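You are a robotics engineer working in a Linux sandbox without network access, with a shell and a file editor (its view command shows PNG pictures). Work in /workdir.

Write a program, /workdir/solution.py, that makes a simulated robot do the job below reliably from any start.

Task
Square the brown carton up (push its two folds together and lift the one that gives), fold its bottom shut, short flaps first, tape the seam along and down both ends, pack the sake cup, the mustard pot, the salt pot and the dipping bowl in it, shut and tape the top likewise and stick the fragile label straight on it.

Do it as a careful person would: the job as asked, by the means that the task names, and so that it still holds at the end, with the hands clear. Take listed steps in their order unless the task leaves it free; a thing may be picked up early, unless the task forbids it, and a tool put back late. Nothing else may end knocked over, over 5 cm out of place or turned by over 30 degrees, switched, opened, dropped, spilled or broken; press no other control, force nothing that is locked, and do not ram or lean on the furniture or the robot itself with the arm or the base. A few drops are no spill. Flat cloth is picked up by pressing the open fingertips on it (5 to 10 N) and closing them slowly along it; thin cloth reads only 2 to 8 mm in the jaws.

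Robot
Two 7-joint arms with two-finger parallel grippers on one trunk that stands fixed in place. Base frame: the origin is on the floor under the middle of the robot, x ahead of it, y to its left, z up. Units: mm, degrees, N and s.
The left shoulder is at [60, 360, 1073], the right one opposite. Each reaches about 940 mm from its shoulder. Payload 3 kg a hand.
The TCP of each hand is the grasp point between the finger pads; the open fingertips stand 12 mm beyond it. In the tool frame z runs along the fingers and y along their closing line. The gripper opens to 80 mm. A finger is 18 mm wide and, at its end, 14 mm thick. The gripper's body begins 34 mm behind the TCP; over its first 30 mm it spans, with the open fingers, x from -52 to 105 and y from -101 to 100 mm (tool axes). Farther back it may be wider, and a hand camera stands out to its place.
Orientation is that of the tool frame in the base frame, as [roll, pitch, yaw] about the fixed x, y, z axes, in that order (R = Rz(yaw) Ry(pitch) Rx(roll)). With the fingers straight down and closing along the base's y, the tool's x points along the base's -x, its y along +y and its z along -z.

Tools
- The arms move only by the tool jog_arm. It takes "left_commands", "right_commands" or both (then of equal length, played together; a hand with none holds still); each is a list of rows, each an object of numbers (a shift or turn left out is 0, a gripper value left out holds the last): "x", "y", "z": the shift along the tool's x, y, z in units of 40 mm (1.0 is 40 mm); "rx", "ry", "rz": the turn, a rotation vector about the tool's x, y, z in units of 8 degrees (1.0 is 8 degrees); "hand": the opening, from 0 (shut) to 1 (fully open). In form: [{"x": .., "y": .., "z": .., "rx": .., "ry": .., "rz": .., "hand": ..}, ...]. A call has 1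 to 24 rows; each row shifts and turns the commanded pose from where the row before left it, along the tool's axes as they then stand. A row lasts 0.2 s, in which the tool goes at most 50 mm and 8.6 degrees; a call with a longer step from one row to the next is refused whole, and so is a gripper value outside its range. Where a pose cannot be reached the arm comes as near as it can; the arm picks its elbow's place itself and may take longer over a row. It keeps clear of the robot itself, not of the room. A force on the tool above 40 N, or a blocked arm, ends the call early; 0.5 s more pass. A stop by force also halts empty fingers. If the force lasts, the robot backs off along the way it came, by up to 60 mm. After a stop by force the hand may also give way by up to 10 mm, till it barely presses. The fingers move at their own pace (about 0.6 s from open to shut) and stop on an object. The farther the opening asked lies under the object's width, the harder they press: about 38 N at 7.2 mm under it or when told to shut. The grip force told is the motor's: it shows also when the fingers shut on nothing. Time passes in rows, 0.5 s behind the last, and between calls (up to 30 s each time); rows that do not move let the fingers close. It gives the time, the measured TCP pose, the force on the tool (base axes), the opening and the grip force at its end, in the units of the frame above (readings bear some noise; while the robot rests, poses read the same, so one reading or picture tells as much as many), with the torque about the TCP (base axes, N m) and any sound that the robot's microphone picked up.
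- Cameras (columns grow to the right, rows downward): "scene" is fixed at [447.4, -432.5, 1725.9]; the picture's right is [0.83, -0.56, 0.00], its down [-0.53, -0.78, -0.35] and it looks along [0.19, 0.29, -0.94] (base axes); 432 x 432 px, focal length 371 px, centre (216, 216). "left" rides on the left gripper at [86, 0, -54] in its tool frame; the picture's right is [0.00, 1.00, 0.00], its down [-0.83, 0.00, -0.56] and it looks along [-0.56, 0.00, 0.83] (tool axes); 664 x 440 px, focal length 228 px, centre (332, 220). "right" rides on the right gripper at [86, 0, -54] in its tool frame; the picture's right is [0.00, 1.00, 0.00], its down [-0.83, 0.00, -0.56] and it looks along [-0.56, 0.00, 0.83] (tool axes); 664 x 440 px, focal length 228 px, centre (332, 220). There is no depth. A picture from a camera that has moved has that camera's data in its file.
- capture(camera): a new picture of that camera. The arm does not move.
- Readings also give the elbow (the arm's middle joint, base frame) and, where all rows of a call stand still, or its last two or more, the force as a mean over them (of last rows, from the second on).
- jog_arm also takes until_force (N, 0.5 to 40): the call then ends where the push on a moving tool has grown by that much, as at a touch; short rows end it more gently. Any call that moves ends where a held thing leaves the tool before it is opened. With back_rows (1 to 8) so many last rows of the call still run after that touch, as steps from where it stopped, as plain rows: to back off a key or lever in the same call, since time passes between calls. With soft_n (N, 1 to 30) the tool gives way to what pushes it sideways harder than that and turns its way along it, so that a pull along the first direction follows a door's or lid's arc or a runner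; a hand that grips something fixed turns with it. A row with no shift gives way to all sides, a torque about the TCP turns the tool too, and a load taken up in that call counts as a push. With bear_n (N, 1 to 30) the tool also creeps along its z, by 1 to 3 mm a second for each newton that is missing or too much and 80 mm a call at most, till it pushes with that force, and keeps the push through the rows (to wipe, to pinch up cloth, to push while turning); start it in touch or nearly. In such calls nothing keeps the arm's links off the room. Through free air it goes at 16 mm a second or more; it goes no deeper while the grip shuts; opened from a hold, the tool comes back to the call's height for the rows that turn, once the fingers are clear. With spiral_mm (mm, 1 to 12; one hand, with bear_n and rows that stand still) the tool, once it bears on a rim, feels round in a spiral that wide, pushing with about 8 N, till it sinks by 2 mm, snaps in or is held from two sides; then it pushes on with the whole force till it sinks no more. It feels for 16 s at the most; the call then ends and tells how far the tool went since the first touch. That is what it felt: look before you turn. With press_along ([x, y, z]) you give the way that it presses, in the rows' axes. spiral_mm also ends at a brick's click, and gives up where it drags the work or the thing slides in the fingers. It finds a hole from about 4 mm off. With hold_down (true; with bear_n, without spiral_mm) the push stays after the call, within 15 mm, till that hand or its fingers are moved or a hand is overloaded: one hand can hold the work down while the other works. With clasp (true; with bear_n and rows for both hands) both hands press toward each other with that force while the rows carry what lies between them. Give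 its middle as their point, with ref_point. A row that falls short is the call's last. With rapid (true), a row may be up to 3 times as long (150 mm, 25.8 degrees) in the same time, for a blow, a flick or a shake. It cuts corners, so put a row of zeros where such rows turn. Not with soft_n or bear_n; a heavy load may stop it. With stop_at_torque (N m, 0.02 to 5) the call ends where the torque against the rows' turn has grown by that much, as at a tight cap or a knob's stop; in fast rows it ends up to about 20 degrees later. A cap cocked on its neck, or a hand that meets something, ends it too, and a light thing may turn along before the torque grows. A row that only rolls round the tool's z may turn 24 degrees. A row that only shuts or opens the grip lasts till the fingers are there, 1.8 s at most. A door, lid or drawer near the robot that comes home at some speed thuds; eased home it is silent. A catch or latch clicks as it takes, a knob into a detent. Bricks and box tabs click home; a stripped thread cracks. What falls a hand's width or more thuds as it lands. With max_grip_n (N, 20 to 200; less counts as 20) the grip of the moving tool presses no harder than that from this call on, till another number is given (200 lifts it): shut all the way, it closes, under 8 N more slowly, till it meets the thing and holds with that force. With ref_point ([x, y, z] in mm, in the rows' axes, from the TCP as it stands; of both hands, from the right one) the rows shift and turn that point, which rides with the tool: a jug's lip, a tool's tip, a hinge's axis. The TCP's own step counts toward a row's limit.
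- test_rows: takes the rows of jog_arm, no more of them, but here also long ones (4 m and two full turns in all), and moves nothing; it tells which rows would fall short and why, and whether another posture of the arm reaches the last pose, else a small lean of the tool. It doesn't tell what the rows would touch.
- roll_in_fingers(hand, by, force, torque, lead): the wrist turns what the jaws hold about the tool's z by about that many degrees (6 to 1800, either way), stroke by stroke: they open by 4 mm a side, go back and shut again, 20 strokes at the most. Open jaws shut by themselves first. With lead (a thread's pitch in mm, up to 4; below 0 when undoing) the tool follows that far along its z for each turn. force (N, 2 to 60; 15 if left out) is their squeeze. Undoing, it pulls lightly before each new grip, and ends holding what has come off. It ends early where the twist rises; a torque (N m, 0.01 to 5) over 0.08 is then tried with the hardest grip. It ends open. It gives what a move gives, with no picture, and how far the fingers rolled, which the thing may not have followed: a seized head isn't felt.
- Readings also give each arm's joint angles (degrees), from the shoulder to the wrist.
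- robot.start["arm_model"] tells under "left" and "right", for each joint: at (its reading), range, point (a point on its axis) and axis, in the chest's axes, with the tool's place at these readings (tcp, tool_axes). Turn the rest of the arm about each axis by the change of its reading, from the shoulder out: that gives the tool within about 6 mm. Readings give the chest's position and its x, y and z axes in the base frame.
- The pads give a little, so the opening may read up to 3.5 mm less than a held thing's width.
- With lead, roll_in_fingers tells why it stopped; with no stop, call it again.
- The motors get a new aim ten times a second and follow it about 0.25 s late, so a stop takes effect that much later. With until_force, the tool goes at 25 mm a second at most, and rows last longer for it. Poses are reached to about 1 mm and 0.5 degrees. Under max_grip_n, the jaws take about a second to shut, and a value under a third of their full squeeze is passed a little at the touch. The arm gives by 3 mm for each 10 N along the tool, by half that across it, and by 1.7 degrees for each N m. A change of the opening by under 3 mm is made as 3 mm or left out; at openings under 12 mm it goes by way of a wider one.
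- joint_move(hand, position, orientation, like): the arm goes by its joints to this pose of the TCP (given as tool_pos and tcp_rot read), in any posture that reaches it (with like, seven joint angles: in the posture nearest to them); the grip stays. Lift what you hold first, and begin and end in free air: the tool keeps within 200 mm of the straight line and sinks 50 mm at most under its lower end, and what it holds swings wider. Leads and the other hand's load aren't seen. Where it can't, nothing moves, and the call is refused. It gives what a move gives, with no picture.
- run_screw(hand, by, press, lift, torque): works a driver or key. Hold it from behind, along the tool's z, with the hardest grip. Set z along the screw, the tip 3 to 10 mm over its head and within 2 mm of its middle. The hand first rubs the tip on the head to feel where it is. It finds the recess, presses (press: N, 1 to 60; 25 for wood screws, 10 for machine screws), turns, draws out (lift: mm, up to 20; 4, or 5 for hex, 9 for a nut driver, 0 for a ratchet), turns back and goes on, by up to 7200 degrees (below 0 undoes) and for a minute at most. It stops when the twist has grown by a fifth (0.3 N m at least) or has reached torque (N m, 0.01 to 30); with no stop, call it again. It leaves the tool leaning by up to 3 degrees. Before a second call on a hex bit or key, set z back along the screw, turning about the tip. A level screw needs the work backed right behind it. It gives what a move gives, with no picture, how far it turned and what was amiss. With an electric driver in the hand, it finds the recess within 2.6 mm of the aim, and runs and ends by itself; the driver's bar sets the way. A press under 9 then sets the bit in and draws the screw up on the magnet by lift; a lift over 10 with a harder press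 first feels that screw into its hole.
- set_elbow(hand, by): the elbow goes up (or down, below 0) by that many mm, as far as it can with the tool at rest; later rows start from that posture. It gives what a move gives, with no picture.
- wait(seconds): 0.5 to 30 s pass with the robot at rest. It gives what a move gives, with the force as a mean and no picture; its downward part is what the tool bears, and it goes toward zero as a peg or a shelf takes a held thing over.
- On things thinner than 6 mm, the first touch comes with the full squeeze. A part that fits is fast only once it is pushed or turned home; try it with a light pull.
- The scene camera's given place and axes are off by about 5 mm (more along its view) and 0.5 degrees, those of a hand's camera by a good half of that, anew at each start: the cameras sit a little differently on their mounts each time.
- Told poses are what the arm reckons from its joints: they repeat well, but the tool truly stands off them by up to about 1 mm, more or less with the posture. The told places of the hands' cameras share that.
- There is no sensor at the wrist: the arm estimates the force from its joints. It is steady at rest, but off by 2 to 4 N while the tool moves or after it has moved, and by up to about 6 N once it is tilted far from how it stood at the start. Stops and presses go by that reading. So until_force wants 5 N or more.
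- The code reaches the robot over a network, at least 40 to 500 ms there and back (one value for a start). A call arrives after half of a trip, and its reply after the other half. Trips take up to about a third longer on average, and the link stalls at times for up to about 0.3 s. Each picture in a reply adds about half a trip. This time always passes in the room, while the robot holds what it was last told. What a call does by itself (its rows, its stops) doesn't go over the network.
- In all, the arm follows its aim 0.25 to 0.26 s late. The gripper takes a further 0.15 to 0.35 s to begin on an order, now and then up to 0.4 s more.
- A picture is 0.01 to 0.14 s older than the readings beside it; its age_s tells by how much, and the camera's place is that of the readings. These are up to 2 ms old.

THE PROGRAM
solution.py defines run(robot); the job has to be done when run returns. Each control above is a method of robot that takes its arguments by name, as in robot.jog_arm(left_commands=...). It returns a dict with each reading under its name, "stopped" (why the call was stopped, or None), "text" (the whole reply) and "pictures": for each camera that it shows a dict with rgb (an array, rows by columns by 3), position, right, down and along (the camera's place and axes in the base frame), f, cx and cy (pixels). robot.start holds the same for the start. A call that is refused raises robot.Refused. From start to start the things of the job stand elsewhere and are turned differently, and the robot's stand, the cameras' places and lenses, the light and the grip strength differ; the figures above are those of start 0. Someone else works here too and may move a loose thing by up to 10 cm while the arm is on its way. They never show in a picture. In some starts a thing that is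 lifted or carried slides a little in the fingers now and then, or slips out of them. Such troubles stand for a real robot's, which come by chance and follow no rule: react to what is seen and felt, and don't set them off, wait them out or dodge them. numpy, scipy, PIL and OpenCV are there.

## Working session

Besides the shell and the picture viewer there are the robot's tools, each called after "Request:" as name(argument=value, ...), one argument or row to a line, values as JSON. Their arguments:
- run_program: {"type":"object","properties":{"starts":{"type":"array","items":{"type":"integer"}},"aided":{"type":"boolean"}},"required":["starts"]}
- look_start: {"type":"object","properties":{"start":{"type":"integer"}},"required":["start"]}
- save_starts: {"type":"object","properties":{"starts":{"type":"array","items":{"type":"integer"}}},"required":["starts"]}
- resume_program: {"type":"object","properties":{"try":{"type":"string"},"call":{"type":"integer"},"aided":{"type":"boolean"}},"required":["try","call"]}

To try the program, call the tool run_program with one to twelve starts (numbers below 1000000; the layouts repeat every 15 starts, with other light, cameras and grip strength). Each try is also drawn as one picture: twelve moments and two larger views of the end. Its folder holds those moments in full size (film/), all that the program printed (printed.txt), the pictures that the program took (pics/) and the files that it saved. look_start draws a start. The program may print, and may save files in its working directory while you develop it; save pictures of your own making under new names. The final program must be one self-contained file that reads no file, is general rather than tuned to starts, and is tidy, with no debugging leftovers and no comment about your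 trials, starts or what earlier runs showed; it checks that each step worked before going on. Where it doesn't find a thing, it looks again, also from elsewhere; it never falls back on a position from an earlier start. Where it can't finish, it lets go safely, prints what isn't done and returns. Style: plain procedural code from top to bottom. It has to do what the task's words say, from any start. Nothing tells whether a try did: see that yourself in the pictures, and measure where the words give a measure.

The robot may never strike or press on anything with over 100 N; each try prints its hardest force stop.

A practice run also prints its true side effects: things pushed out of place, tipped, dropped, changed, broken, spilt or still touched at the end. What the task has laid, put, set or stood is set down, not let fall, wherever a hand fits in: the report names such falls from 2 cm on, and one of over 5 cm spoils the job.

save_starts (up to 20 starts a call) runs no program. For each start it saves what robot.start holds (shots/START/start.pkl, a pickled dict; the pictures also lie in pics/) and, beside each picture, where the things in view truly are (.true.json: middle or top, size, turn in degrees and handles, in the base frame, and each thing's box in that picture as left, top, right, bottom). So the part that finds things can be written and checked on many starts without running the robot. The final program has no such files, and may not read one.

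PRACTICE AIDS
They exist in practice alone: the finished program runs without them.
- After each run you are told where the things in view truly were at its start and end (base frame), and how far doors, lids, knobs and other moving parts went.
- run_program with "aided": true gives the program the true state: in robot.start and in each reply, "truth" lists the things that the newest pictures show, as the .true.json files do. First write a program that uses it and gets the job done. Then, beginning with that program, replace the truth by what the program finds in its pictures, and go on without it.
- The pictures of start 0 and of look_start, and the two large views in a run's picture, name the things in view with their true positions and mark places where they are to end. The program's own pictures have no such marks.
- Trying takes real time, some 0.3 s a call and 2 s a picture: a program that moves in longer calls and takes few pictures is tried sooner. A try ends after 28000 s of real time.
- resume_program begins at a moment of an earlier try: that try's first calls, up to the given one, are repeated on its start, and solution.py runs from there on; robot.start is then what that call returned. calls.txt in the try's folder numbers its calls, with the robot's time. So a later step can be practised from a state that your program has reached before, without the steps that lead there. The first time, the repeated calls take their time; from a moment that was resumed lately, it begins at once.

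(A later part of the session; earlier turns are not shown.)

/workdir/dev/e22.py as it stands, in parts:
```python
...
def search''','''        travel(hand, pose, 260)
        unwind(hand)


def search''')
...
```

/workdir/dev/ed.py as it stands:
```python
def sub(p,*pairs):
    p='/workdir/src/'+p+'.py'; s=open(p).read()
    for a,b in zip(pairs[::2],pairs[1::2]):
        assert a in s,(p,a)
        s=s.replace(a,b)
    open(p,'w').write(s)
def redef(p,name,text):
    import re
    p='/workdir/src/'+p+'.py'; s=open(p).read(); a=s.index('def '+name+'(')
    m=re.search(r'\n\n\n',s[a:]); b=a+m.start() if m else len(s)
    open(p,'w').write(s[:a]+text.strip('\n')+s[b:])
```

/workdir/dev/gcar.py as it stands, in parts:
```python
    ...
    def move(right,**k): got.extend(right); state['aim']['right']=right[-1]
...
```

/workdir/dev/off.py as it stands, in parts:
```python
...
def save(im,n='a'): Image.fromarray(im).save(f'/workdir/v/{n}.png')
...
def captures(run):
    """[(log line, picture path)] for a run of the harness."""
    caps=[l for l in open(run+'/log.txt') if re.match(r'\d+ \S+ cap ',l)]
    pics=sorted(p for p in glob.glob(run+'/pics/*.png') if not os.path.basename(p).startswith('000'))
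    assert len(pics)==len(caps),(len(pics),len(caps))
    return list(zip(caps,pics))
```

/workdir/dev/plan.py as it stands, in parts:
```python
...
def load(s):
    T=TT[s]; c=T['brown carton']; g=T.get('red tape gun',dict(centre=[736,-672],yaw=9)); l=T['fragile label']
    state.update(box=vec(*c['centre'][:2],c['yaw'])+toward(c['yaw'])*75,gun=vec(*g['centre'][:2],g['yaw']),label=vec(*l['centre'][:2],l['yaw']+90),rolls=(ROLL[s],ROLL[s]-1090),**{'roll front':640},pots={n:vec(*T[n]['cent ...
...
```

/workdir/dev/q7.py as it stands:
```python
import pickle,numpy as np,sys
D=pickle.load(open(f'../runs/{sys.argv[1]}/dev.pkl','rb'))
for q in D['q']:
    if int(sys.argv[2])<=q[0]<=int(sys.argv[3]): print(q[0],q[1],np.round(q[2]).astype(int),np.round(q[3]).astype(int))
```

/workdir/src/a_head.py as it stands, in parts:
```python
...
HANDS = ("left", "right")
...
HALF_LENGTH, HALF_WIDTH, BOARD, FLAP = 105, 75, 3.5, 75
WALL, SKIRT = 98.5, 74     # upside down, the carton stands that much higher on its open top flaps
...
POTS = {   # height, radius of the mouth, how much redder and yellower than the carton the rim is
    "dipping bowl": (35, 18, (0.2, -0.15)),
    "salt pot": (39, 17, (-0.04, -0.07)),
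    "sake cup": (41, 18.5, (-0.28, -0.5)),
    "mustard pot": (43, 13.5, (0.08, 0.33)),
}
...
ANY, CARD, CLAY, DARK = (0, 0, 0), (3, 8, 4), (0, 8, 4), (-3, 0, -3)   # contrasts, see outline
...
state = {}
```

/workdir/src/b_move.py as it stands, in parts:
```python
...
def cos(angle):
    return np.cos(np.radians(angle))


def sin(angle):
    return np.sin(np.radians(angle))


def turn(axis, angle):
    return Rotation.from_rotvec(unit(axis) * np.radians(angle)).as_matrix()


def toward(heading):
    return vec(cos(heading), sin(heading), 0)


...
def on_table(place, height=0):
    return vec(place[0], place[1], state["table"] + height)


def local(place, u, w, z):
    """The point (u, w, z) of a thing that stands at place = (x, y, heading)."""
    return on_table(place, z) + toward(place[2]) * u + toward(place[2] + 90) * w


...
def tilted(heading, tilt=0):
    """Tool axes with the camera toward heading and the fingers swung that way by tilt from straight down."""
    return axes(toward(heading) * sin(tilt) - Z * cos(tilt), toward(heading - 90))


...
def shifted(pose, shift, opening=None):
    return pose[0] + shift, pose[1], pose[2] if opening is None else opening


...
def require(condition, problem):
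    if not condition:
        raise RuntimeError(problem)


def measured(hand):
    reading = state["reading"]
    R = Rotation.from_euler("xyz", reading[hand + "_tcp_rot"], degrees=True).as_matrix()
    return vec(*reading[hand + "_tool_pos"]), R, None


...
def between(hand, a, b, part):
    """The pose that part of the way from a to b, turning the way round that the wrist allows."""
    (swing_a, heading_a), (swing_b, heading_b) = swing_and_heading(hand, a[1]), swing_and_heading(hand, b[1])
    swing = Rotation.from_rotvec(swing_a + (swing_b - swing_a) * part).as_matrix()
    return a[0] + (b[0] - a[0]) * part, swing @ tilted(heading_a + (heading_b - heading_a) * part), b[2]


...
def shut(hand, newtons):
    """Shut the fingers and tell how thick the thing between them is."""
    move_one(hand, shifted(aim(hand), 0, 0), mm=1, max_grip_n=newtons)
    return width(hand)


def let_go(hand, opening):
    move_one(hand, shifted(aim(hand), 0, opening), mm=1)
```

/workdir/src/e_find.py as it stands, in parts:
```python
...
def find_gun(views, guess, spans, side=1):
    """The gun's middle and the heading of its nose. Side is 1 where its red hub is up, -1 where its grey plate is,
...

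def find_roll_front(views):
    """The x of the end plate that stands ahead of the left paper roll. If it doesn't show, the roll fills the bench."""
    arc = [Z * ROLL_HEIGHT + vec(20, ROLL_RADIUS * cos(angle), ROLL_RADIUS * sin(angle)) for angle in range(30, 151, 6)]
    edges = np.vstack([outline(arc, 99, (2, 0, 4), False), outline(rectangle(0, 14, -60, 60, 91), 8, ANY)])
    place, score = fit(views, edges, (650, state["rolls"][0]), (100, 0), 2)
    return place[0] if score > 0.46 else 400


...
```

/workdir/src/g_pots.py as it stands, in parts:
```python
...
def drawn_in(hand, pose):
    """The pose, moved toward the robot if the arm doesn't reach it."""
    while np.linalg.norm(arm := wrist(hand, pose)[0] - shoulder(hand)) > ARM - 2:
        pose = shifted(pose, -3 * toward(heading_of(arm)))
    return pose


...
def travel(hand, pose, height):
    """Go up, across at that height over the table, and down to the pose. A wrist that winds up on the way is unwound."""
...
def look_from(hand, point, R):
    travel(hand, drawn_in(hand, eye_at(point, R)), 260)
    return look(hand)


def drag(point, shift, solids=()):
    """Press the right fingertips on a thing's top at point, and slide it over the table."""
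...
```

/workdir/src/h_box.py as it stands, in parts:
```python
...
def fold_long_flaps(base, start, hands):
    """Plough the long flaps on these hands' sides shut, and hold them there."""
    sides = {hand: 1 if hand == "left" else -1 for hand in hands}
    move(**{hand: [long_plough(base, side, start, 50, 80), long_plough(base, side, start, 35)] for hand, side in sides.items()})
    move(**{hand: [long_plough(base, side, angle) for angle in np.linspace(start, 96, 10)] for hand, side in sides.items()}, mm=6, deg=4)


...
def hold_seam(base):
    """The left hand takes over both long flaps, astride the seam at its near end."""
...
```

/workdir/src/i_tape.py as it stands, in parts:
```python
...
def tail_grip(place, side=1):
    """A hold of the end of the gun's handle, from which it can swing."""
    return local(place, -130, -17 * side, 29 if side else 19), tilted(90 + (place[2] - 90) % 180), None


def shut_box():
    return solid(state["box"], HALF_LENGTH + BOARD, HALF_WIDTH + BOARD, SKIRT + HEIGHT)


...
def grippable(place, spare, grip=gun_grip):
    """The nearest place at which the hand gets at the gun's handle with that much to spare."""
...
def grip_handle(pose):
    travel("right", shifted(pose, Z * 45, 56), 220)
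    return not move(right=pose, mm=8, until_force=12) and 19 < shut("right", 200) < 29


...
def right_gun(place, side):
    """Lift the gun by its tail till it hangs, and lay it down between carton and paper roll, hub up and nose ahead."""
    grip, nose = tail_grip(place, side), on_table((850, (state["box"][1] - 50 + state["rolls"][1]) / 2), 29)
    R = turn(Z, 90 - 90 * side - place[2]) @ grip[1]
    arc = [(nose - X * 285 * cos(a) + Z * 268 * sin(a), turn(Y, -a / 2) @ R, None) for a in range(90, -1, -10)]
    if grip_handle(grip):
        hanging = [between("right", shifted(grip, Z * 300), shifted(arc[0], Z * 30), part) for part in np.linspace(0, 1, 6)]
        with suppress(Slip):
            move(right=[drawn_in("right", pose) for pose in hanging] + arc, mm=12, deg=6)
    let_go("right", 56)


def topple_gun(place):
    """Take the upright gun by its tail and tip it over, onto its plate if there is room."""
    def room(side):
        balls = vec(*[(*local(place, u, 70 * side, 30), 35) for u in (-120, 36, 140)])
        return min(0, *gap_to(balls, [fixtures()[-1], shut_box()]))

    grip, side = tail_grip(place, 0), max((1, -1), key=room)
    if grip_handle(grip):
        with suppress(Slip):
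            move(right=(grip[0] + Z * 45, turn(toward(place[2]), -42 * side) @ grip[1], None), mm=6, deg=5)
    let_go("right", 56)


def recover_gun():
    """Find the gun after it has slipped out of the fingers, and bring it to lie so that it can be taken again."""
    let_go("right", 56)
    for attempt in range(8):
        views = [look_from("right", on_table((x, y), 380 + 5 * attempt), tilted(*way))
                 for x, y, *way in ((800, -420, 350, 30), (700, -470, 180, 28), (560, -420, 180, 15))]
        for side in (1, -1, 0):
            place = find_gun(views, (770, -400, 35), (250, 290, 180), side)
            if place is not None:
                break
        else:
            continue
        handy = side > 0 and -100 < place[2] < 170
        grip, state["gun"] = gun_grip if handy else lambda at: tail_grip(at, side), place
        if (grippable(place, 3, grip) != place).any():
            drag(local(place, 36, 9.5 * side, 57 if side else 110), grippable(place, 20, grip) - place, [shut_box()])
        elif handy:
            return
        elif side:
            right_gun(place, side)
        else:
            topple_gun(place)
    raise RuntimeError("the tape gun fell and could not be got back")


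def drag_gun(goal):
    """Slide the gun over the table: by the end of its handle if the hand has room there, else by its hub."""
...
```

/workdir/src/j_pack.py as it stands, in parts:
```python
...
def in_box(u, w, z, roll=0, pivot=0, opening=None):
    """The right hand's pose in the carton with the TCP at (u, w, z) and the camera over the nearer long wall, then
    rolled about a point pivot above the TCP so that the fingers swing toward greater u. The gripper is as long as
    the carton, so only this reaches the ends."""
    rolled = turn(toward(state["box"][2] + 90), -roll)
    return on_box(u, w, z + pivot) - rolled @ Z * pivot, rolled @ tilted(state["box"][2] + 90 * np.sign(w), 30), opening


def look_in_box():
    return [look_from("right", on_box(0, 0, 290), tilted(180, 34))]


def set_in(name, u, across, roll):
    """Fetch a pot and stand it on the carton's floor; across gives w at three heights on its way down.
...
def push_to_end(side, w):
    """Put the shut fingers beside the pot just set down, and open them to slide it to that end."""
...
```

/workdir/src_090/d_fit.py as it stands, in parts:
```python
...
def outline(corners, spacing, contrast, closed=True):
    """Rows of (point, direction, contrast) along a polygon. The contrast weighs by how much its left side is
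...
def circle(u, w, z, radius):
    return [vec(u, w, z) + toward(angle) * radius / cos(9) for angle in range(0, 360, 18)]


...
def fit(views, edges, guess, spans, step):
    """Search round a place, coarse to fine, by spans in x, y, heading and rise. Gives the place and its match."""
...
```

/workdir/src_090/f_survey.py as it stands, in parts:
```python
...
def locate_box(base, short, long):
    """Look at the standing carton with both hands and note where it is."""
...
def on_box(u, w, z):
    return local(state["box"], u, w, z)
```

```bash
cd /workdir/dev; cat > pk.py <<'EOF'
import glob,re,sys,numpy as np
for r in sys.argv[1:]:
 for run in sorted(glob.glob('/workdir/runs/'+r+'*')):
    L=open(run+'/log.txt').read().split('\n'); a=[i for i,l in enumerate(L) if l.startswith('== pack_pots')]
    if not a: continue
    C=None;P={};o=[];box=None;C0=None;cur=None;fz=0
    for l in L[:a[0]]:
        m=re.search(r' C\[(-?\d+),(-?\d+)',l)
        if m: C=np.array([int(m[1]),int(m[2])])
        m=re.search(r'find_box.*?\[ *(-?[\d.]+), *(-?[\d.]+), *(-?[\d.]+)\]',l)
        if m: box=np.array([float(x) for x in m.groups()])
    h0=box[2]; y0=box[1]; sh={}
    for l in L[a[0]+1:]:
        if l.startswith('=='): break
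        m=re.search(r' C\[(-?\d+),(-?\d+)',l)
        u=np.array([np.cos(np.radians(box[2])),np.sin(np.radians(box[2]))]); w=np.array([-u[1],u[0]])
        if m:
            c=np.array([int(m[1]),int(m[2])]); k=l.split()[1].split(':')[0][:3]; sh[k]=sh.get(k,0)+np.array([(c-C)@u,(c-C)@w]); C=c
        for m in re.finditer(r' (bowl|salt|cup|must)\[(-?\d+),(-?\d+),(-?\d+)\](t\d+)?',l): P[m[1]]=np.array([int(m[2]),int(m[3])])
        m=re.search(r'find_box.*?\[ *(-?[\d.]+), *(-?[\d.]+), *(-?[\d.]+)\]',l)
        if m:
            box=np.array([float(x) for x in m.groups()]); n=('bowl','must','salt','cup')[min(len(o),3)]; d=P[n]-box[:2]
            o.append(f"{n[0]}({d@u:.0f},{d@w:.0f})"+''.join(f" {k[0]}[{v[0]:.0f},{v[1]:.0f}]" for k,v in sh.items() if k in('set','pus') and abs(v).max()>1.5)); sh={}
    print(run[14:].replace('_start',':'),f'{y0:.0f}/{h0:.0f}',' | '.join(o))
EOF
python3 pk.py 096 090
```

```text
096:110 -179/-7 b(-35,-75) | m(-80,-29) s[-3,-0] | s(1,-40) s[3,11]
096:111 -261/-92 b(74,-42) | m(-69,-36) s[-5,-0] p[-4,1]
096:113 -262/-95 b(74,-41) s[2,-1] | m(-80,-33) | s(4,-43) s[3,9]
096:115 -261/-92 b(74,-46) s[2,-1] | m(-77,-44) s[-4,-1] p[-3,1]
096:120 -260/-92 b(71,-38) p[-2,-0] | m(-76,-30) | s(6,-39) s[7,11]
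096:121 -263/-94 b(71,-40) s[3,-3] | m(-77,-45) s[3,9]
096:122 -249/-95 b(74,-39) | m(-76,-33) | s(-1,-41) s[0,-3]
096:123 -236/-95 b(78,-38) s[0,-2] | m(-75,-37) s[-6,-0] | s(0,-39) | c(1,16) s[10,11]
096:124 -171/-95 b(74,-36) s[-5,-1] | m(-76,-39) | s(2,-41)
096:127 -257/-94 b(75,-38) s[-3,-1]
096:134 -262/-95 b(74,-41) s[2,-2] | m(-77,-32) s[-3,1] | s(3,-38) s[6,11]
090:110 -232/-94 b(34,-46) s[2,-5]
090:111 -259/-94 b(73,-39) | m(-66,-33) s[-3,-0] p[-5,1] | s(-3,17) s[6,11]
090:112 -239/-6 b(-34,-74) s[-1,3] p[1,-2]
090:113 -260/-95 b(73,-38) | m(-78,-37) | s(-1,18) s[2,9] | c(0,-39)
090:114 -260/-93 b(75,-36) | m(-78,-38) s[-3,-0] | s(0,17) | c(-2,-42)
090:116 -188/-7 b(-35,-76) | m(-78,-38) s[-3,-0] | s(1,14) s[13,14]
090:117 -206/-94 b(74,-38) | m(-74,-27) s[-4,-0] p[-2,1] | s(1,14) s[12,15]
090:118 -255/-93 b(74,-36) s[4,-1] | m(-67,-53) s[12,12]
090:119 -262/-94 b(74,-43) s[2,0] | m(-69,-42) s[-2,1] p[-5,-0] | s(0,15) | c(-1,-38)
```

```bash
cd /workdir/dev; ls ../runs/096_start132/pics | tail -5; python3 - <<'EOF'
from off import *
run='/workdir/runs/096_start132'; st=pickle.load(open(run+'/at_tape_bottom.pkl','rb')); print(st['rolls'],st['box'],st['table'],st['gun home'])
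C=captures(run); ims=[]
for l,p in C:
    if l.split()[0] in('110','184','189','182'): ims.append(np.array(Image.open(p).convert('RGB')))
save(np.vstack([np.hstack(ims[:2]),np.hstack(ims[2:])]))
EOF
grep -E "^(109|110|111|112) " ../runs/096_start132/log.txt | cut -c1-250; python3 q7.py 096_start132 185 187
```

```text
227_left.png
228_right.json
228_right.png
229_scene.json
229_scene.png
(np.float64(487.25), np.float64(-602.75)) [ 676.75 -182.25  -21.25] 740.65 [ 784.12 -420.     -9.49]
109 carry_gun:12 R[1,4,1]w25  C[643,-253,866]/-21/90 lw=87
110 handle_pixels:1 cap right C[643,-253,866]/-21/90 lw=87
111 carry_gun:12 R[2,2,0]w0 stopped in row 1 (right hand): the held thing left the tool; the commanded pose is now the measured one C[643,-253,866]/-21/90 bb=88 fb=88 lw=87
112 carry_gun:12 L[-3,1,8]w19  C[643,-253,866]/-21/90 lw=87
185 grip_handle [  4 -22 -13 141  -5  60  -5] [ 23  32 -24 119  23  33  16]
186 grip_handle [  4 -22 -13 141  -5  60  -5] [ 21  38 -21 118  26  29  14]
187 grip_handle [  4 -22 -13 141  -5  60  -5] [ 21  38 -21 118  27  29  14]
```

View /workdir/v/a.png

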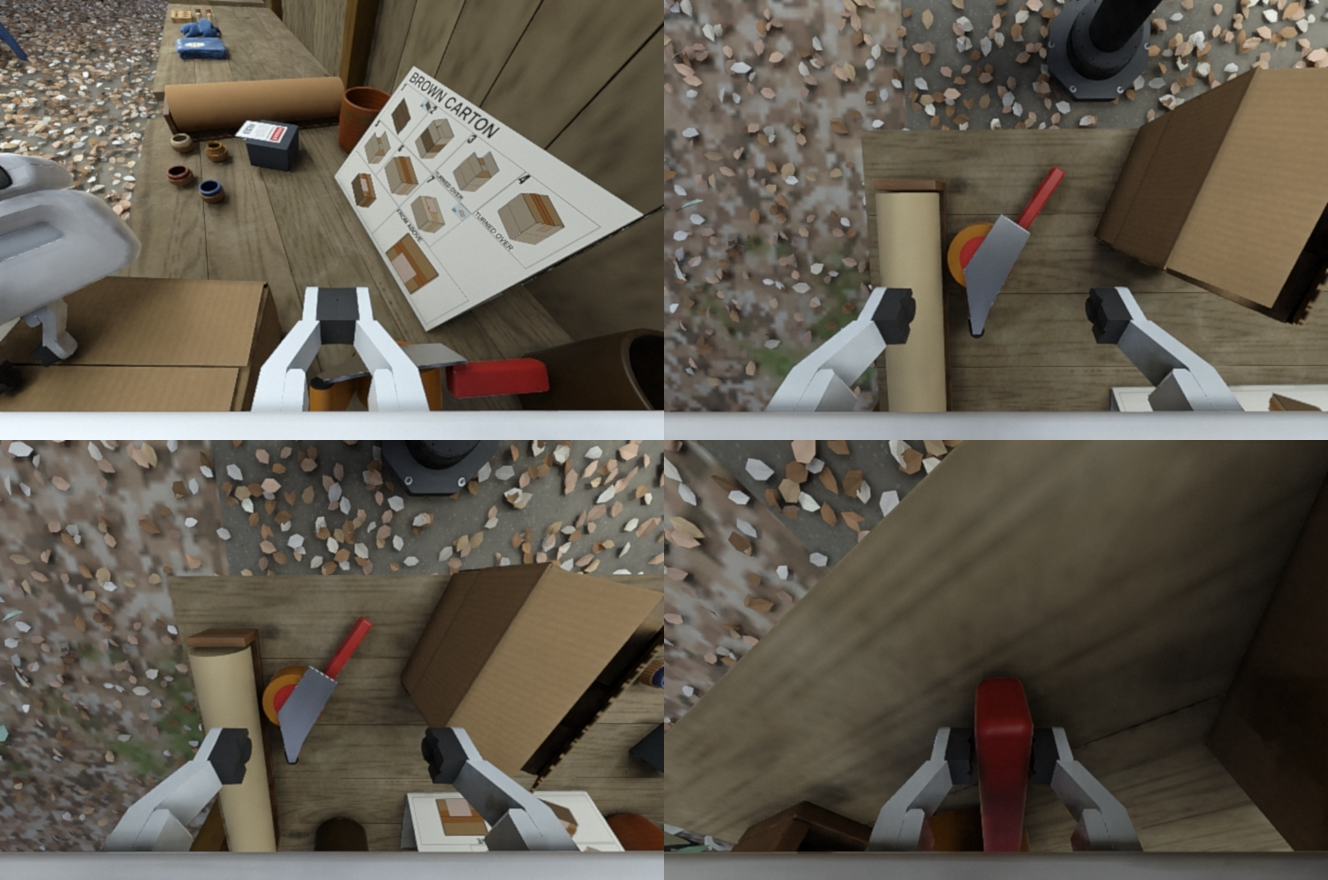

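```bash
cd /workdir/dev; cat > e4.py <<'EOF'
from ed import *
sub('i_tape','''    return not move(right=pose, mm=8, until_force=12) and 19 < shut("right", 200) < 29''',
'''    return not move(right=pose, mm=8, until_force=12) and shut("right", 20) > 19 and 19 < shut("right", 200) < 29''',
'''    if grip_handle(grip):
        hanging = [between("right", shifted(grip, Z * 300), shifted(arc[0], Z * 30), part) for part in np.linspace(0, 1, 6)]
        with suppress(Slip):
            move(right=[drawn_in("right", pose) for pose in hanging] + arc, mm=12, deg=6)
    let_go("right", 56)
''','''    hanging = [between("right", shifted(grip, Z * 300), shifted(arc[0], Z * 30), part) for part in np.linspace(0, 1, 6)]
    if grip_handle(grip):
        move(right=[drawn_in("right", pose) for pose in hanging] + arc, mm=12, deg=6)
''','''        with suppress(Slip):
            move(right=(grip[0] + Z * 45, turn(toward(place[2]), -42 * side) @ grip[1], None), mm=6, deg=5)
    let_go("right", 56)
''','''        move(right=(grip[0] + Z * 45, turn(toward(place[2]), -42 * side) @ grip[1], None), mm=6, deg=5)
''')
redef('i_tape','recover_gun','''
def recover_gun():
    """Find the gun after it has slipped out of the fingers, and bring it to lie so that it can be taken again."""
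    for attempt in range(14):
        let_go("right", 56)
        views = [look_from("right", on_table((x, y), 380 + 3 * attempt), tilted(*way))
                 for x, y, *way in ((800, -420, 350, 30), (700, -470, 180, 28), (560, -420, 180, 15))]
        for side in (1, -1, 0):
            place = find_gun(views, (770, -400, 35), (250, 290, 180), side)
            if place is not None:
                break
        else:
            continue
        handy = side > 0 and -100 < place[2] < 170
        grip, state["gun"] = gun_grip if handy else lambda at: tail_grip(at, side), place
        with suppress(RuntimeError):   # the next look tells how far it got
            if (grippable(place, 3, grip) != place).any():
                drag(local(place, 36, 9.5 * side, 57 if side else 110), grippable(place, 20, grip) - place, [shut_box()])
            elif handy:
                return
            elif side:
                right_gun(place, side)
            else:
                topple_gun(place)
    raise RuntimeError("the tape gun fell and could not be got back")
''')
redef('j_pack','pack_pots','''
def seen_in_box(name, spot):
    """Look for a packed pot near a spot (u, w) of the carton, and tell its u."""
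    mouth = outline(circle(0, 0, POTS[name][0] + BOARD, POTS[name][1]), 99, ANY)
    place, score = fit(look_in_box(), mouth, on_box(*spot, 0)[:2], (27, 32), 3)
    require(score > 0.7, f"the {name} doesn't stand in the carton")
    return (place - on_box(0, 0, 0)[[0, 1, 0, 0]])[:2] @ toward(state["box"][2])[:2]


def pack_pots():
    places = (("dipping bowl", 1, (-18, -37, -43)), ("mustard pot", -1, (-16, -33, -38)),
              ("salt pot", 0, (-18, -37, -41)), ("sake cup", 0, (25, 44, 26)))
    spots = {}
    for name, side, across in places:
        if set_in(name, 32 * side, across, 17 * side):
            spots[name] = 72 * side, 0.7 * across[-1]
        del state["pots"][name]
        for _ in range(3):
            if side and name in spots:
                push_to_end(side, across)
            locate_box(0, -27, -42)
            if name not in spots or side * seen_in_box(name, spots[name]) >= 71 * abs(side):
                break
    for name, spot in spots.items():
        seen_in_box(name, spot)
''')
EOF
echo
```

```text
(no output)
```

```bash
cd /workdir/dev; python3 - <<'EOF'
s=open('e4.py').read(); open('e4.py','w').write(s[:s.index("redef('j_pack'")])
EOF
cat >> e4.py <<'EOF'
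redef('j_pack','push_to_end','''
def seen_in_box(name, u, w):
    """Find a packed pot near that spot of the carton and tell its u."""
    mouth = outline(circle(0, 0, POTS[name][0] + BOARD, POTS[name][1]), 99, ANY)
    place, score = fit(look_in_box(), mouth, on_box(u, 0.7 * w, 0)[:2], (27, 32), 3)
    require(score > 0.7, f"the {name} doesn't stand in the carton")
    return (on_table(place) - on_table(state["box"])) @ toward(state["box"][2])


def push_to_end(name, side, across):
    """Put the shut fingers beside the pot just set down, and open them to slide it till it is seen at that end."""
    w = across[-1]
    for enough in (71, 69, 60):
        move(right=in_box(0, w, 78, -12 * side, 60))
        shut("right", 20)
        move(right=[in_box(0, w, 44, -12 * side, 60), in_box(0, w, 44, 8 * side, 60)], mm=8, deg=4)
        move(right=[in_box(0, w, 44, 8 * side, 60, opening) for opening in range(14, 57, 6)], mm=1)
        move(right=in_box(0, w, 80, opening=46), mm=10)
        move(right=in_box(0, across[0], 250), mm=20)
        locate_box(0, -27, -42)
        if side * seen_in_box(name, 72 * side, w) > enough:
            return
        travel("right", in_box(0, across[0], 250, opening=46), 240)
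        move(right=in_box(0, w, 80), mm=15)
    raise RuntimeError(f"the {name} doesn't slide to the carton's end")
''')
redef('j_pack','pack_pots','''
def pack_pots():
    places = (("dipping bowl", 1, (-18, -37, -43)), ("mustard pot", -1, (-16, -33, -38)),
              ("salt pot", 0, (-18, -37, -41)), ("sake cup", 0, (25, 44, 26)))
    stood = {}
    for name, side, across in places:
        if set_in(name, 32 * side, across, 17 * side):
            stood[name] = 72 * side, across[-1]
        del state["pots"][name]
        if side and name in stood:
            push_to_end(name, side, across)
        else:
            move(right=in_box(0, across[0], 250), mm=20)
            locate_box(0, -27, -42)
    for name, spot in stood.items():
        seen_in_box(name, *spot)
''')
EOF
python3 e4.py; tail -c 200 ../src/j_pack.py; sed -i 's/^find_roll_front/find_roll_front seen_in_box/' watch; cd ..; dev/build from=096_start111:pack_pots last=pack_pots
```

```text
(name, side, across)
        else:
            move(right=in_box(0, across[0], 250), mm=20)
            locate_box(0, -27, -42)
    for name, spot in stood.items():
        seen_in_box(name, *spot)


resume 096_start111 call 213
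built 1840
```

Request:
resume_program(
  try="096_start111",
  call=213,
  aided=true,
)

```text
start 111: the program ran to its end; ended at 930 s after 110 calls; force stops 0; side effects: none; picture: runs/097_start111/film.png
truly, at the start (base frame, mm): brown carton middle [712.0, -159.0, 742.0], turned -99.0 degrees; sake cup middle [798.0, 165.0, 760.0], turned 172.0 degrees; brown carton inside top [668.0, -152.0, 818.0], turned -99.0 degrees; mustard pot middle [887.0, -34.0, 761.0], turned -3.0 degrees; salt pot middle [788.0, 3.0, 759.0], turned 97.0 degrees; dipping bowl middle [788.0, 239.0, 757.0], turned 85.0 degrees; fragile label middle [897.0, 153.0, 815.0], turned -107.0 degrees; brown carton back bottom flap middle [600.0, -293.0, 751.0], turned to 0.0 degrees (shut 90.0, open 0.0); brown carton back wall middle [687.0, -307.0, 751.0], turned to 178.0 degrees (shut 90.0, open 0.0); brown carton back top flap middle [775.0, -322.0, 751.0], turned to 0.0 degrees (shut 90.0, open 0.0); brown carton front bottom flap middle [624.0, -145.0, 742.0], turned to 0.0 degrees (shut 90.0, open 0.0); brown carton left bottom flap middle [633.0, -116.0, 748.0], turned to 0.0 degrees (shut 90.0, open 0.0); brown carton left wall middle [716.0, -130.0, 748.0], turned to 2.0 degrees (shut 90.0, open 0.0); brown carton front top flap middle [799.0, -174.0, 742.0], turned to 0.0 degrees (shut 90.0, open 0.0); brown carton left top flap middle [800.0, -143.0, 748.0], turned to 0.0 degrees (shut 90.0, open 0.0); red tape gun middle [792.0, -497.0, 769.0], turned -3.0 degrees
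truly, at the end (base frame, mm): brown carton middle [615.0, -266.0, 792.0], turned 96.0 degrees; sake cup middle [703.0, -256.0, 764.0], turned -177.0 degrees; brown carton inside top [691.0, -258.0, 748.0], turned 96.0 degrees; mustard pot middle [646.0, -182.0, 769.0], turned 173.0 degrees; salt pot middle [650.0, -261.0, 763.0], turned -63.0 degrees; dipping bowl middle [660.0, -335.0, 765.0], turned -116.0 degrees; fragile label middle [897.0, 153.0, 815.0], turned -107.0 degrees; brown carton back top flap middle [793.0, -241.0, 870.0], turned to -44.4 degrees (shut 90.0, open 0.0); brown carton left top flap middle [704.0, -379.0, 873.0], turned to -27.9 degrees (shut 90.0, open 0.0); brown carton right top flap middle [678.0, -132.0, 873.0], turned to -26.5 degrees (shut 90.0, open 0.0); brown carton front top flap middle [588.0, -268.0, 870.0], turned to -44.6 degrees (shut 90.0, open 0.0); brown carton back wall middle [767.0, -244.0, 792.0], turned to 92.5 degrees (shut 90.0, open 0.0); brown carton left wall middle [702.0, -361.0, 792.0], turned to 87.5 degrees (shut 90.0, open 0.0); brown carton right wall middle [680.0, -148.0, 792.0], turned to 87.5 degrees (shut 90.0, open 0.0); brown carton back bottom flap middle [729.0, -248.0, 742.0], turned to 90.1 degrees (shut 90.0, open 0.0); brown carton left bottom flap middle [696.0, -323.0, 746.0], turned to 89.8 degrees (shut 90.0, open 0.0)
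truly, parts that move: brown carton back bottom flap turns from 90 (shut) to 0 (open) degrees: 0 at the start, -2.1 to 90.3 on the way, 90.1 at the end; brown carton back wall turns from 90 (shut) to 0 (open) degrees: 178 at the start, 45.4 to 178 on the way, 92.5 at the end; brown carton back top flap turns from 90 (shut) to 0 (open) degrees: 0 at the start, -88.7 to 1.5 on the way, -44.4 at the end; brown carton front bottom flap turns from 90 (shut) to 0 (open) degrees: 0 at the start, -0.3 to 90.3 on the way, 90.1 at the end; brown carton left bottom flap turns from 90 (shut) to 0 (open) degrees: 0 at the start, 0 to 146 on the way, 89.8 at the end; brown carton left wall turns from 90 (shut) to 0 (open) degrees: 2 at the start, 2 to 134.6 on the way, 87.5 at the end; brown carton front top flap turns from 90 (shut) to 0 (open) degrees: 0 at the start, -88.1 to 1.1 on the way, -44.6 at the end; brown carton left top flap turns from 90 (shut) to 0 (open) degrees: 0 at the start, -59.4 to 0 on the way, -27.9 at the end
OK to pack_pots 323
```

```bash
cd /workdir; W=140 dev/sh 097 "seen_in_box \[|push_to_end:[78]|set_in:10|TOUCH|Error"; cat > dev/x_gun.py <<'EOF'

def regun():
    state['aim']={h:measured(h) for h in HANDS}
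    recover_gun()
    locate_box(SKIRT,90,90); fold_long_flaps(SKIRT, 20, HANDS); hold_seam(SKIRT)
STEPS=[regun,tape_bottom]
EOF
dev/build from=096_start132:tape_bottom:regun add=x_gun.py
```

```text
235 set_in:10 R[0,2,4]w54  bowl[636,-284,769]t18
241 push_to_end:7 R[0,1,-1]w56  bowl[634,-331,765]
242 push_to_end:8 R[0,0,-3]w46 
   seen_in_box ['dipping bowl'] -> 75.52037077188928
259 set_in:10 R[1,-2,3]w55  bowl[634,-329,765] must[643,-233,773]t17
265 push_to_end:7 R[0,0,-1]w56  bowl[634,-326,765] must[647,-173,769]
266 push_to_end:8 R[0,1,-3]w46  bowl[634,-327,765] must[647,-174,769]
   seen_in_box ['mustard pot'] -> -78.38533696140948
281 set_in:10 R[0,1,2]w54  salt[637,-252,765]
309 set_in:10 R[0,2,1]w50 the right forearm leant on something, up to 5 N bowl[661,-336,765] must[647,-182,769] cup[703,-257,764] salt[651,-
   seen_in_box ['dipping bowl'] -> 79.27910999162918
   seen_in_box ['mustard pot'] -> -75.9186391009273
   seen_in_box ['salt pot'] -> 3.1118717592568994
   seen_in_box ['sake cup'] -> -0.3323002926303923
resume 096_start132 call 100
built 1846
```

Request:
resume_program(
  try="096_start132",
  call=150,
  aided=true,
)

```text
start 132: the program ran to its end; ended at 800 s after 124 calls; force stops 0; side effects: none; picture: runs/098_start132/film.png
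truly, at the start (base frame, mm): brown carton middle [736.0, -35.0, 742.0], turned -82.0 degrees; sake cup middle [728.0, 129.0, 760.0], turned 131.0 degrees; brown carton inside top [692.0, -41.0, 818.0], turned -82.0 degrees; mustard pot middle [748.0, 405.0, 761.0], turned -166.0 degrees; salt pot middle [661.0, 399.0, 759.0], turned -73.0 degrees; dipping bowl middle [656.0, 264.0, 757.0], turned 8.0 degrees; fragile label middle [873.0, 322.0, 815.0], turned -120.0 degrees; brown carton back bottom flap middle [668.0, -196.0, 751.0], turned to 0.0 degrees (shut 90.0, open 0.0); brown carton front bottom flap middle [648.0, -47.0, 742.0], turned to 0.0 degrees (shut 90.0, open 0.0); brown carton back wall middle [756.0, -184.0, 751.0], turned to 178.0 degrees (shut 90.0, open 0.0); brown carton left bottom flap middle [648.0, -17.0, 748.0], turned to 0.0 degrees (shut 90.0, open 0.0); brown carton left wall middle [732.0, -5.0, 748.0], turned to 2.0 degrees (shut 90.0, open 0.0); brown carton back top flap middle [844.0, -172.0, 751.0], turned to 0.0 degrees (shut 90.0, open 0.0); brown carton front top flap middle [824.0, -23.0, 742.0], turned to 0.0 degrees (shut 90.0, open 0.0); brown carton left top flap middle [816.0, 6.0, 748.0], turned to 0.0 degrees (shut 90.0, open 0.0); red tape gun middle [784.0, -420.0, 769.0], turned -10.0 degrees
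truly, at the end (base frame, mm): brown carton middle [646.0, -253.0, 866.0], turned -21.0 degrees; sake cup middle [724.0, 181.0, 760.0], turned 162.0 degrees; brown carton inside top [674.0, -181.0, 911.0], turned -21.0 degrees; mustard pot middle [745.0, 334.0, 761.0], turned -165.0 degrees; salt pot middle [661.0, 399.0, 759.0], turned -73.0 degrees; dipping bowl middle [656.0, 264.0, 757.0], turned 8.0 degrees; fragile label middle [873.0, 322.0, 815.0], turned -120.0 degrees; brown carton left bottom flap middle [612.0, -159.0, 913.0], turned to 90.1 degrees (shut 90.0, open 0.0); brown carton front bottom flap middle [660.0, -217.0, 917.0], turned to 90.2 degrees (shut 90.0, open 0.0); brown carton back bottom flap middle [693.0, -148.0, 917.0], turned to 90.3 degrees (shut 90.0, open 0.0); brown carton left wall middle [577.0, -144.0, 866.0], turned to 87.6 degrees (shut 90.0, open 0.0); brown carton back wall middle [707.0, -112.0, 866.0], turned to 92.4 degrees (shut 90.0, open 0.0); brown carton right bottom flap middle [741.0, -206.0, 913.0], turned to 90.0 degrees (shut 90.0, open 0.0); brown carton right wall middle [776.0, -220.0, 866.0], turned to 87.6 degrees (shut 90.0, open 0.0); brown carton front top flap middle [646.0, -253.0, 778.0], turned to 0.3 degrees (shut 90.0, open 0.0); brown carton left top flap middle [577.0, -144.0, 782.0], turned to 0.0 degrees (shut 90.0, open 0.0)
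truly, parts that move: brown carton back bottom flap turns from 90 (shut) to 0 (open) degrees: 0 at the start, -2.2 to 90.3 on the way, 90.3 at the end; brown carton front bottom flap turns from 90 (shut) to 0 (open) degrees: 0 at the start, -0.3 to 90.4 on the way, 90.2 at the end; brown carton back wall turns from 90 (shut) to 0 (open) degrees: 178 at the start, 46 to 178 on the way, 92.4 at the end; brown carton left bottom flap turns from 90 (shut) to 0 (open) degrees: 0 at the start, 0 to 147.3 on the way, 90.1 at the end; brown carton left wall turns from 90 (shut) to 0 (open) degrees: 2 at the start, 2 to 134 on the way, 87.6 at the end; brown carton back top flap turns from 90 (shut) to 0 (open) degrees: 0 at the start, -0.5 to 1.9 on the way, 1.9 at the end; brown carton front top flap turns from 90 (shut) to 0 (open) degrees: 0 at the start, 0 to 1.8 on the way, 0.3 at the end; brown carton left top flap turns from 90 (shut) to 0 (open) degrees: 0 at the start, 0 to 0 on the way, 0 at the end
OK to tape_bottom 224
```

```bash
cd /workdir; C=1 W=140 N=40 dev/lg 098
```

```text
t0 1798839031.6774254
picked 100
== regun 100
101 recover_gun:3 R[0,1,1]w56 C[643,-255,866]/-21/90 bb=53 fb=53 lw=87 bowl[656,264,757] labe[873,322,815]/-120 must[745,334,761] gun[712,-3
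find_gun [] -> None
find_gun [] -> [ 706.7 -385.1 169. ]
110 grip_handle:1 R[2,-1,0]w56 croc[1174,-402,824]/-90
112 grip_handle:2 R[1,0,1]w22 gun[712,-385,767]/168t176
113 grip_handle:2 R[2,0,1]w22 gun[713,-385,767]/168t176
114 right_gun:7 R[0,0,-3]w22 gun[785,-400,923]/169t117
115 right_gun:7 R[2,1,-2]w22 gun[796,-400,895]/0t81
116 right_gun:7 R[1,2,1]w22 gun[713,-400,821]/0t22
117 right_gun:7 R[1,3,0]w22 gun[703,-399,774]/0t2
right_gun [] -> None
118 recover_gun:3 R[1,1,0]w56 gun[701,-403,769]/1
OFF right [ 1.6 1.1 -1.9]
find_gun [] -> [ 700.6 -401.9 0.4]
find_box [] -> (([ 674.6, -184.8, -21.6]), (0.607921529493082)) true [ 673.5 -184.5 -21. ]
132 fold_long_flaps:4 L[0,5,7]w70 R[-1,-1,8]w70 C[642,-255,866]/-21/90 lw=88
OFF left [0.4 1.3 3.6]
OFF right [-0.2 -0.5 2.9]
134 hold_seam:7 L[-1,0,0]w20 C[643,-254,866]/-21/90
135 hold_seam:8 L[-2,2,9]w20 C[643,-255,866]/-21/90
OFF left [-1.1 0.4 4.4]
136 hold_seam:9 R[1,0,0]w70 C[642,-255,866]/-21/90 ft=2
== tape_bottom 136
find_gun [] -> [ 701.4 -401.9 0.9]
141 grip_handle:2 R[2,0,6]w22 gun[702,-402,769]/1
144 take_gun:16 R[1,1,-3]w22 gun[702,-401,804]/1
145 carry_gun:12 R[0,1,3]w0 stopped in row 12 (right hand): the held thing left the tool C[642,-256,866]/-21/90 bb=88 fb=88 gun[685,-397,769
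146 carry_gun:12 L[-3,1,9]w20 C[643,-256,866]/-21/90
147 stand_aside:3 L[0,1,-1]w80 bb=53 fb=53 lw=87
find_gun [] -> [ 683.9 -396.9 -21.1]
find_box [] -> (([ 672.6, -185.6, -21.2]), (0.6027507583801573)) true [ 673.5 -185.5 -21. ]
161 fold_long_flaps:4 L[1,4,8]w72 R[-2,-2,8]w70 lw=88
OFF left [0. 1.7 3.6]
OFF right [ 0.1 -0.7 3. ]
163 hold_seam:7 L[0,0,0]w20 C[643,-255,866]/-21/90
OFF left [-0.6 0.9 4.3]
165 hold_seam:9 R[2,0,0]w70 C[643,-256,866]/-21/90
```

```bash
cd /workdir; cp -r src src_098; cat > dev/x_jam.py <<'EOF'

_fsf=fold_short_flaps
def fold_short_flaps(*a):
    if not state.get('jammed'):
        state['jammed']=True
        return False
    return _fsf(*a)
EOF
dev/build from=096_start134:close_bottom last=close_bottom add=x_jam.py
```

```text
resume 096_start134 call 87
built 1847
```

Request:
resume_program(
  try="096_start134",
  call=87,
  aided=true,
)

```text
start 134: the program ran to its end; ended at 414 s after 60 calls; force stops 0; side effects: pk carton back bottom is still touched; pk carton front bottom is still touched; picture: runs/099_start134/film.png
truly, at the start (base frame, mm): brown carton middle [762.0, -235.0, 742.0], turned -84.0 degrees; sake cup middle [676.0, -17.0, 760.0], turned 65.0 degrees; brown carton inside top [718.0, -240.0, 818.0], turned -84.0 degrees; mustard pot middle [789.0, -9.0, 761.0], turned 163.0 degrees; salt pot middle [754.0, 163.0, 759.0], turned -166.0 degrees; dipping bowl middle [722.0, 70.0, 757.0], turned 177.0 degrees; fragile label middle [892.0, 91.0, 815.0], turned -109.0 degrees; brown carton back bottom flap middle [691.0, -394.0, 751.0], turned to 0.0 degrees (shut 90.0, open 0.0); brown carton right bottom flap middle [698.0, -424.0, 744.0], turned to -0.0 degrees (shut 90.0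, open 0.0); brown carton front bottom flap middle [674.0, -245.0, 742.0], turned to 0.0 degrees (shut 90.0, open 0.0); brown carton left bottom flap middle [674.0, -215.0, 748.0], turned to 0.0 degrees (shut 90.0, open 0.0); brown carton back wall middle [779.0, -384.0, 751.0], turned to 178.0 degrees (shut 90.0, open 0.0); brown carton left wall middle [759.0, -205.0, 748.0], turned to 2.0 degrees (shut 90.0, open 0.0); label feeder middle [916.0, 83.0, 777.0], turned -109.0 degrees; brown carton back top flap middle [867.0, -374.0, 751.0], turned to 0.0 degrees (shut 90.0, open 0.0); brown carton front top flap middle [850.0, -225.0, 742.0], turned to 0.0 degrees (shut 90.0, open 0.0)
truly, at the end (base frame, mm): brown carton middle [645.0, -253.0, 866.0], turned -20.0 degrees; sake cup middle [639.0, 22.0, 760.0], turned 65.0 degrees; brown carton inside top [672.0, -181.0, 911.0], turned -20.0 degrees; mustard pot middle [640.0, 142.0, 761.0], turned -166.0 degrees; salt pot middle [754.0, 163.0, 759.0], turned -166.0 degrees; dipping bowl middle [722.0, 70.0, 757.0], turned 177.0 degrees; fragile label middle [892.0, 91.0, 815.0], turned -109.0 degrees; brown carton left bottom flap middle [610.0, -160.0, 913.0], turned to 90.0 degrees (shut 90.0, open 0.0); brown carton front bottom flap middle [658.0, -217.0, 917.0], turned to 90.3 degrees (shut 90.0, open 0.0); brown carton back bottom flap middle [691.0, -147.0, 917.0], turned to 90.3 degrees (shut 90.0, open 0.0); brown carton left wall middle [574.0, -145.0, 866.0], turned to 87.8 degrees (shut 90.0, open 0.0); brown carton back wall middle [704.0, -111.0, 866.0], turned to 92.2 degrees (shut 90.0, open 0.0); brown carton right bottom flap middle [739.0, -205.0, 913.0], turned to 90.0 degrees (shut 90.0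, open 0.0); brown carton left top flap middle [574.0, -145.0, 782.0], turned to 0.1 degrees (shut 90.0, open 0.0); brown carton right wall middle [775.0, -220.0, 866.0], turned to 87.8 degrees (shut 90.0, open 0.0); brown carton front top flap middle [645.0, -253.0, 778.0], turned to 0.3 degrees (shut 90.0, open 0.0)
truly, parts that move: brown carton back bottom flap turns from 90 (shut) to 0 (open) degrees: 0 at the start, -24.2 to 90.3 on the way, 90.3 at the end; brown carton right bottom flap turns from 90 (shut) to 0 (open) degrees: -0 at the start, -0 to 143.8 on the way, 90 at the end; brown carton front bottom flap turns from 90 (shut) to 0 (open) degrees: 0 at the start, -24.5 to 90.3 on the way, 90.3 at the end; brown carton left bottom flap turns from 90 (shut) to 0 (open) degrees: 0 at the start, 0 to 145.9 on the way, 90 at the end; brown carton back wall turns from 90 (shut) to 0 (open) degrees: 178 at the start, 45.5 to 178 on the way, 92.2 at the end; brown carton left wall turns from 90 (shut) to 0 (open) degrees: 2 at the start, 2 to 134.5 on the way, 87.8 at the end; brown carton back top flap turns from 90 (shut) to 0 (open) degrees: 0 at the start, 0 to 1.2 on the way, 0.2 at the end; brown carton front top flap turns from 90 (shut) to 0 (open) degrees: 0 at the start, -1 to 0.4 on the way, 0.3 at the end
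OK to close_bottom 147
```

```bash
cd /workdir; W=150 N=8 dev/lg 099 "splay_flaps" "turn_box"; dev/build
```

```text
104 splay_flaps:8 L[0,0,1]w64 R[1,0,0]w63 left hand out of reach, row 7 (row 7: the arm is stretched; short by 4.0 mm and 1.0 degrees)
105 splay_flaps:8 L[0,0,0]w64 R[0,0,2]w63
106 splay_flaps:9 L[-2,-7,3]w64 R[4,6,4]w63 C[643,-253,866]/-21/90 bb=-24 fb=-24 lw=83
OFF left [-0.8 -2.9 3.1]
OFF right [0.9 2.7 1.3]
107 splay_flaps:10 L[1,0,-1]w64 R[1,1,0]w63 left hand out of reach, row 14 (row 14: the arm is stretched; short by 10.0 mm and 0.0 degrees) C[600,-213
108 look_from_stations:1 L[1,0,-1]w80 R[1,1,1]w80
find_box [] -> (([ 661.4, -160.8, -29.8]), (0.3908015207335869)) true [ 642. -148.5 -27. ]
built 1840
```

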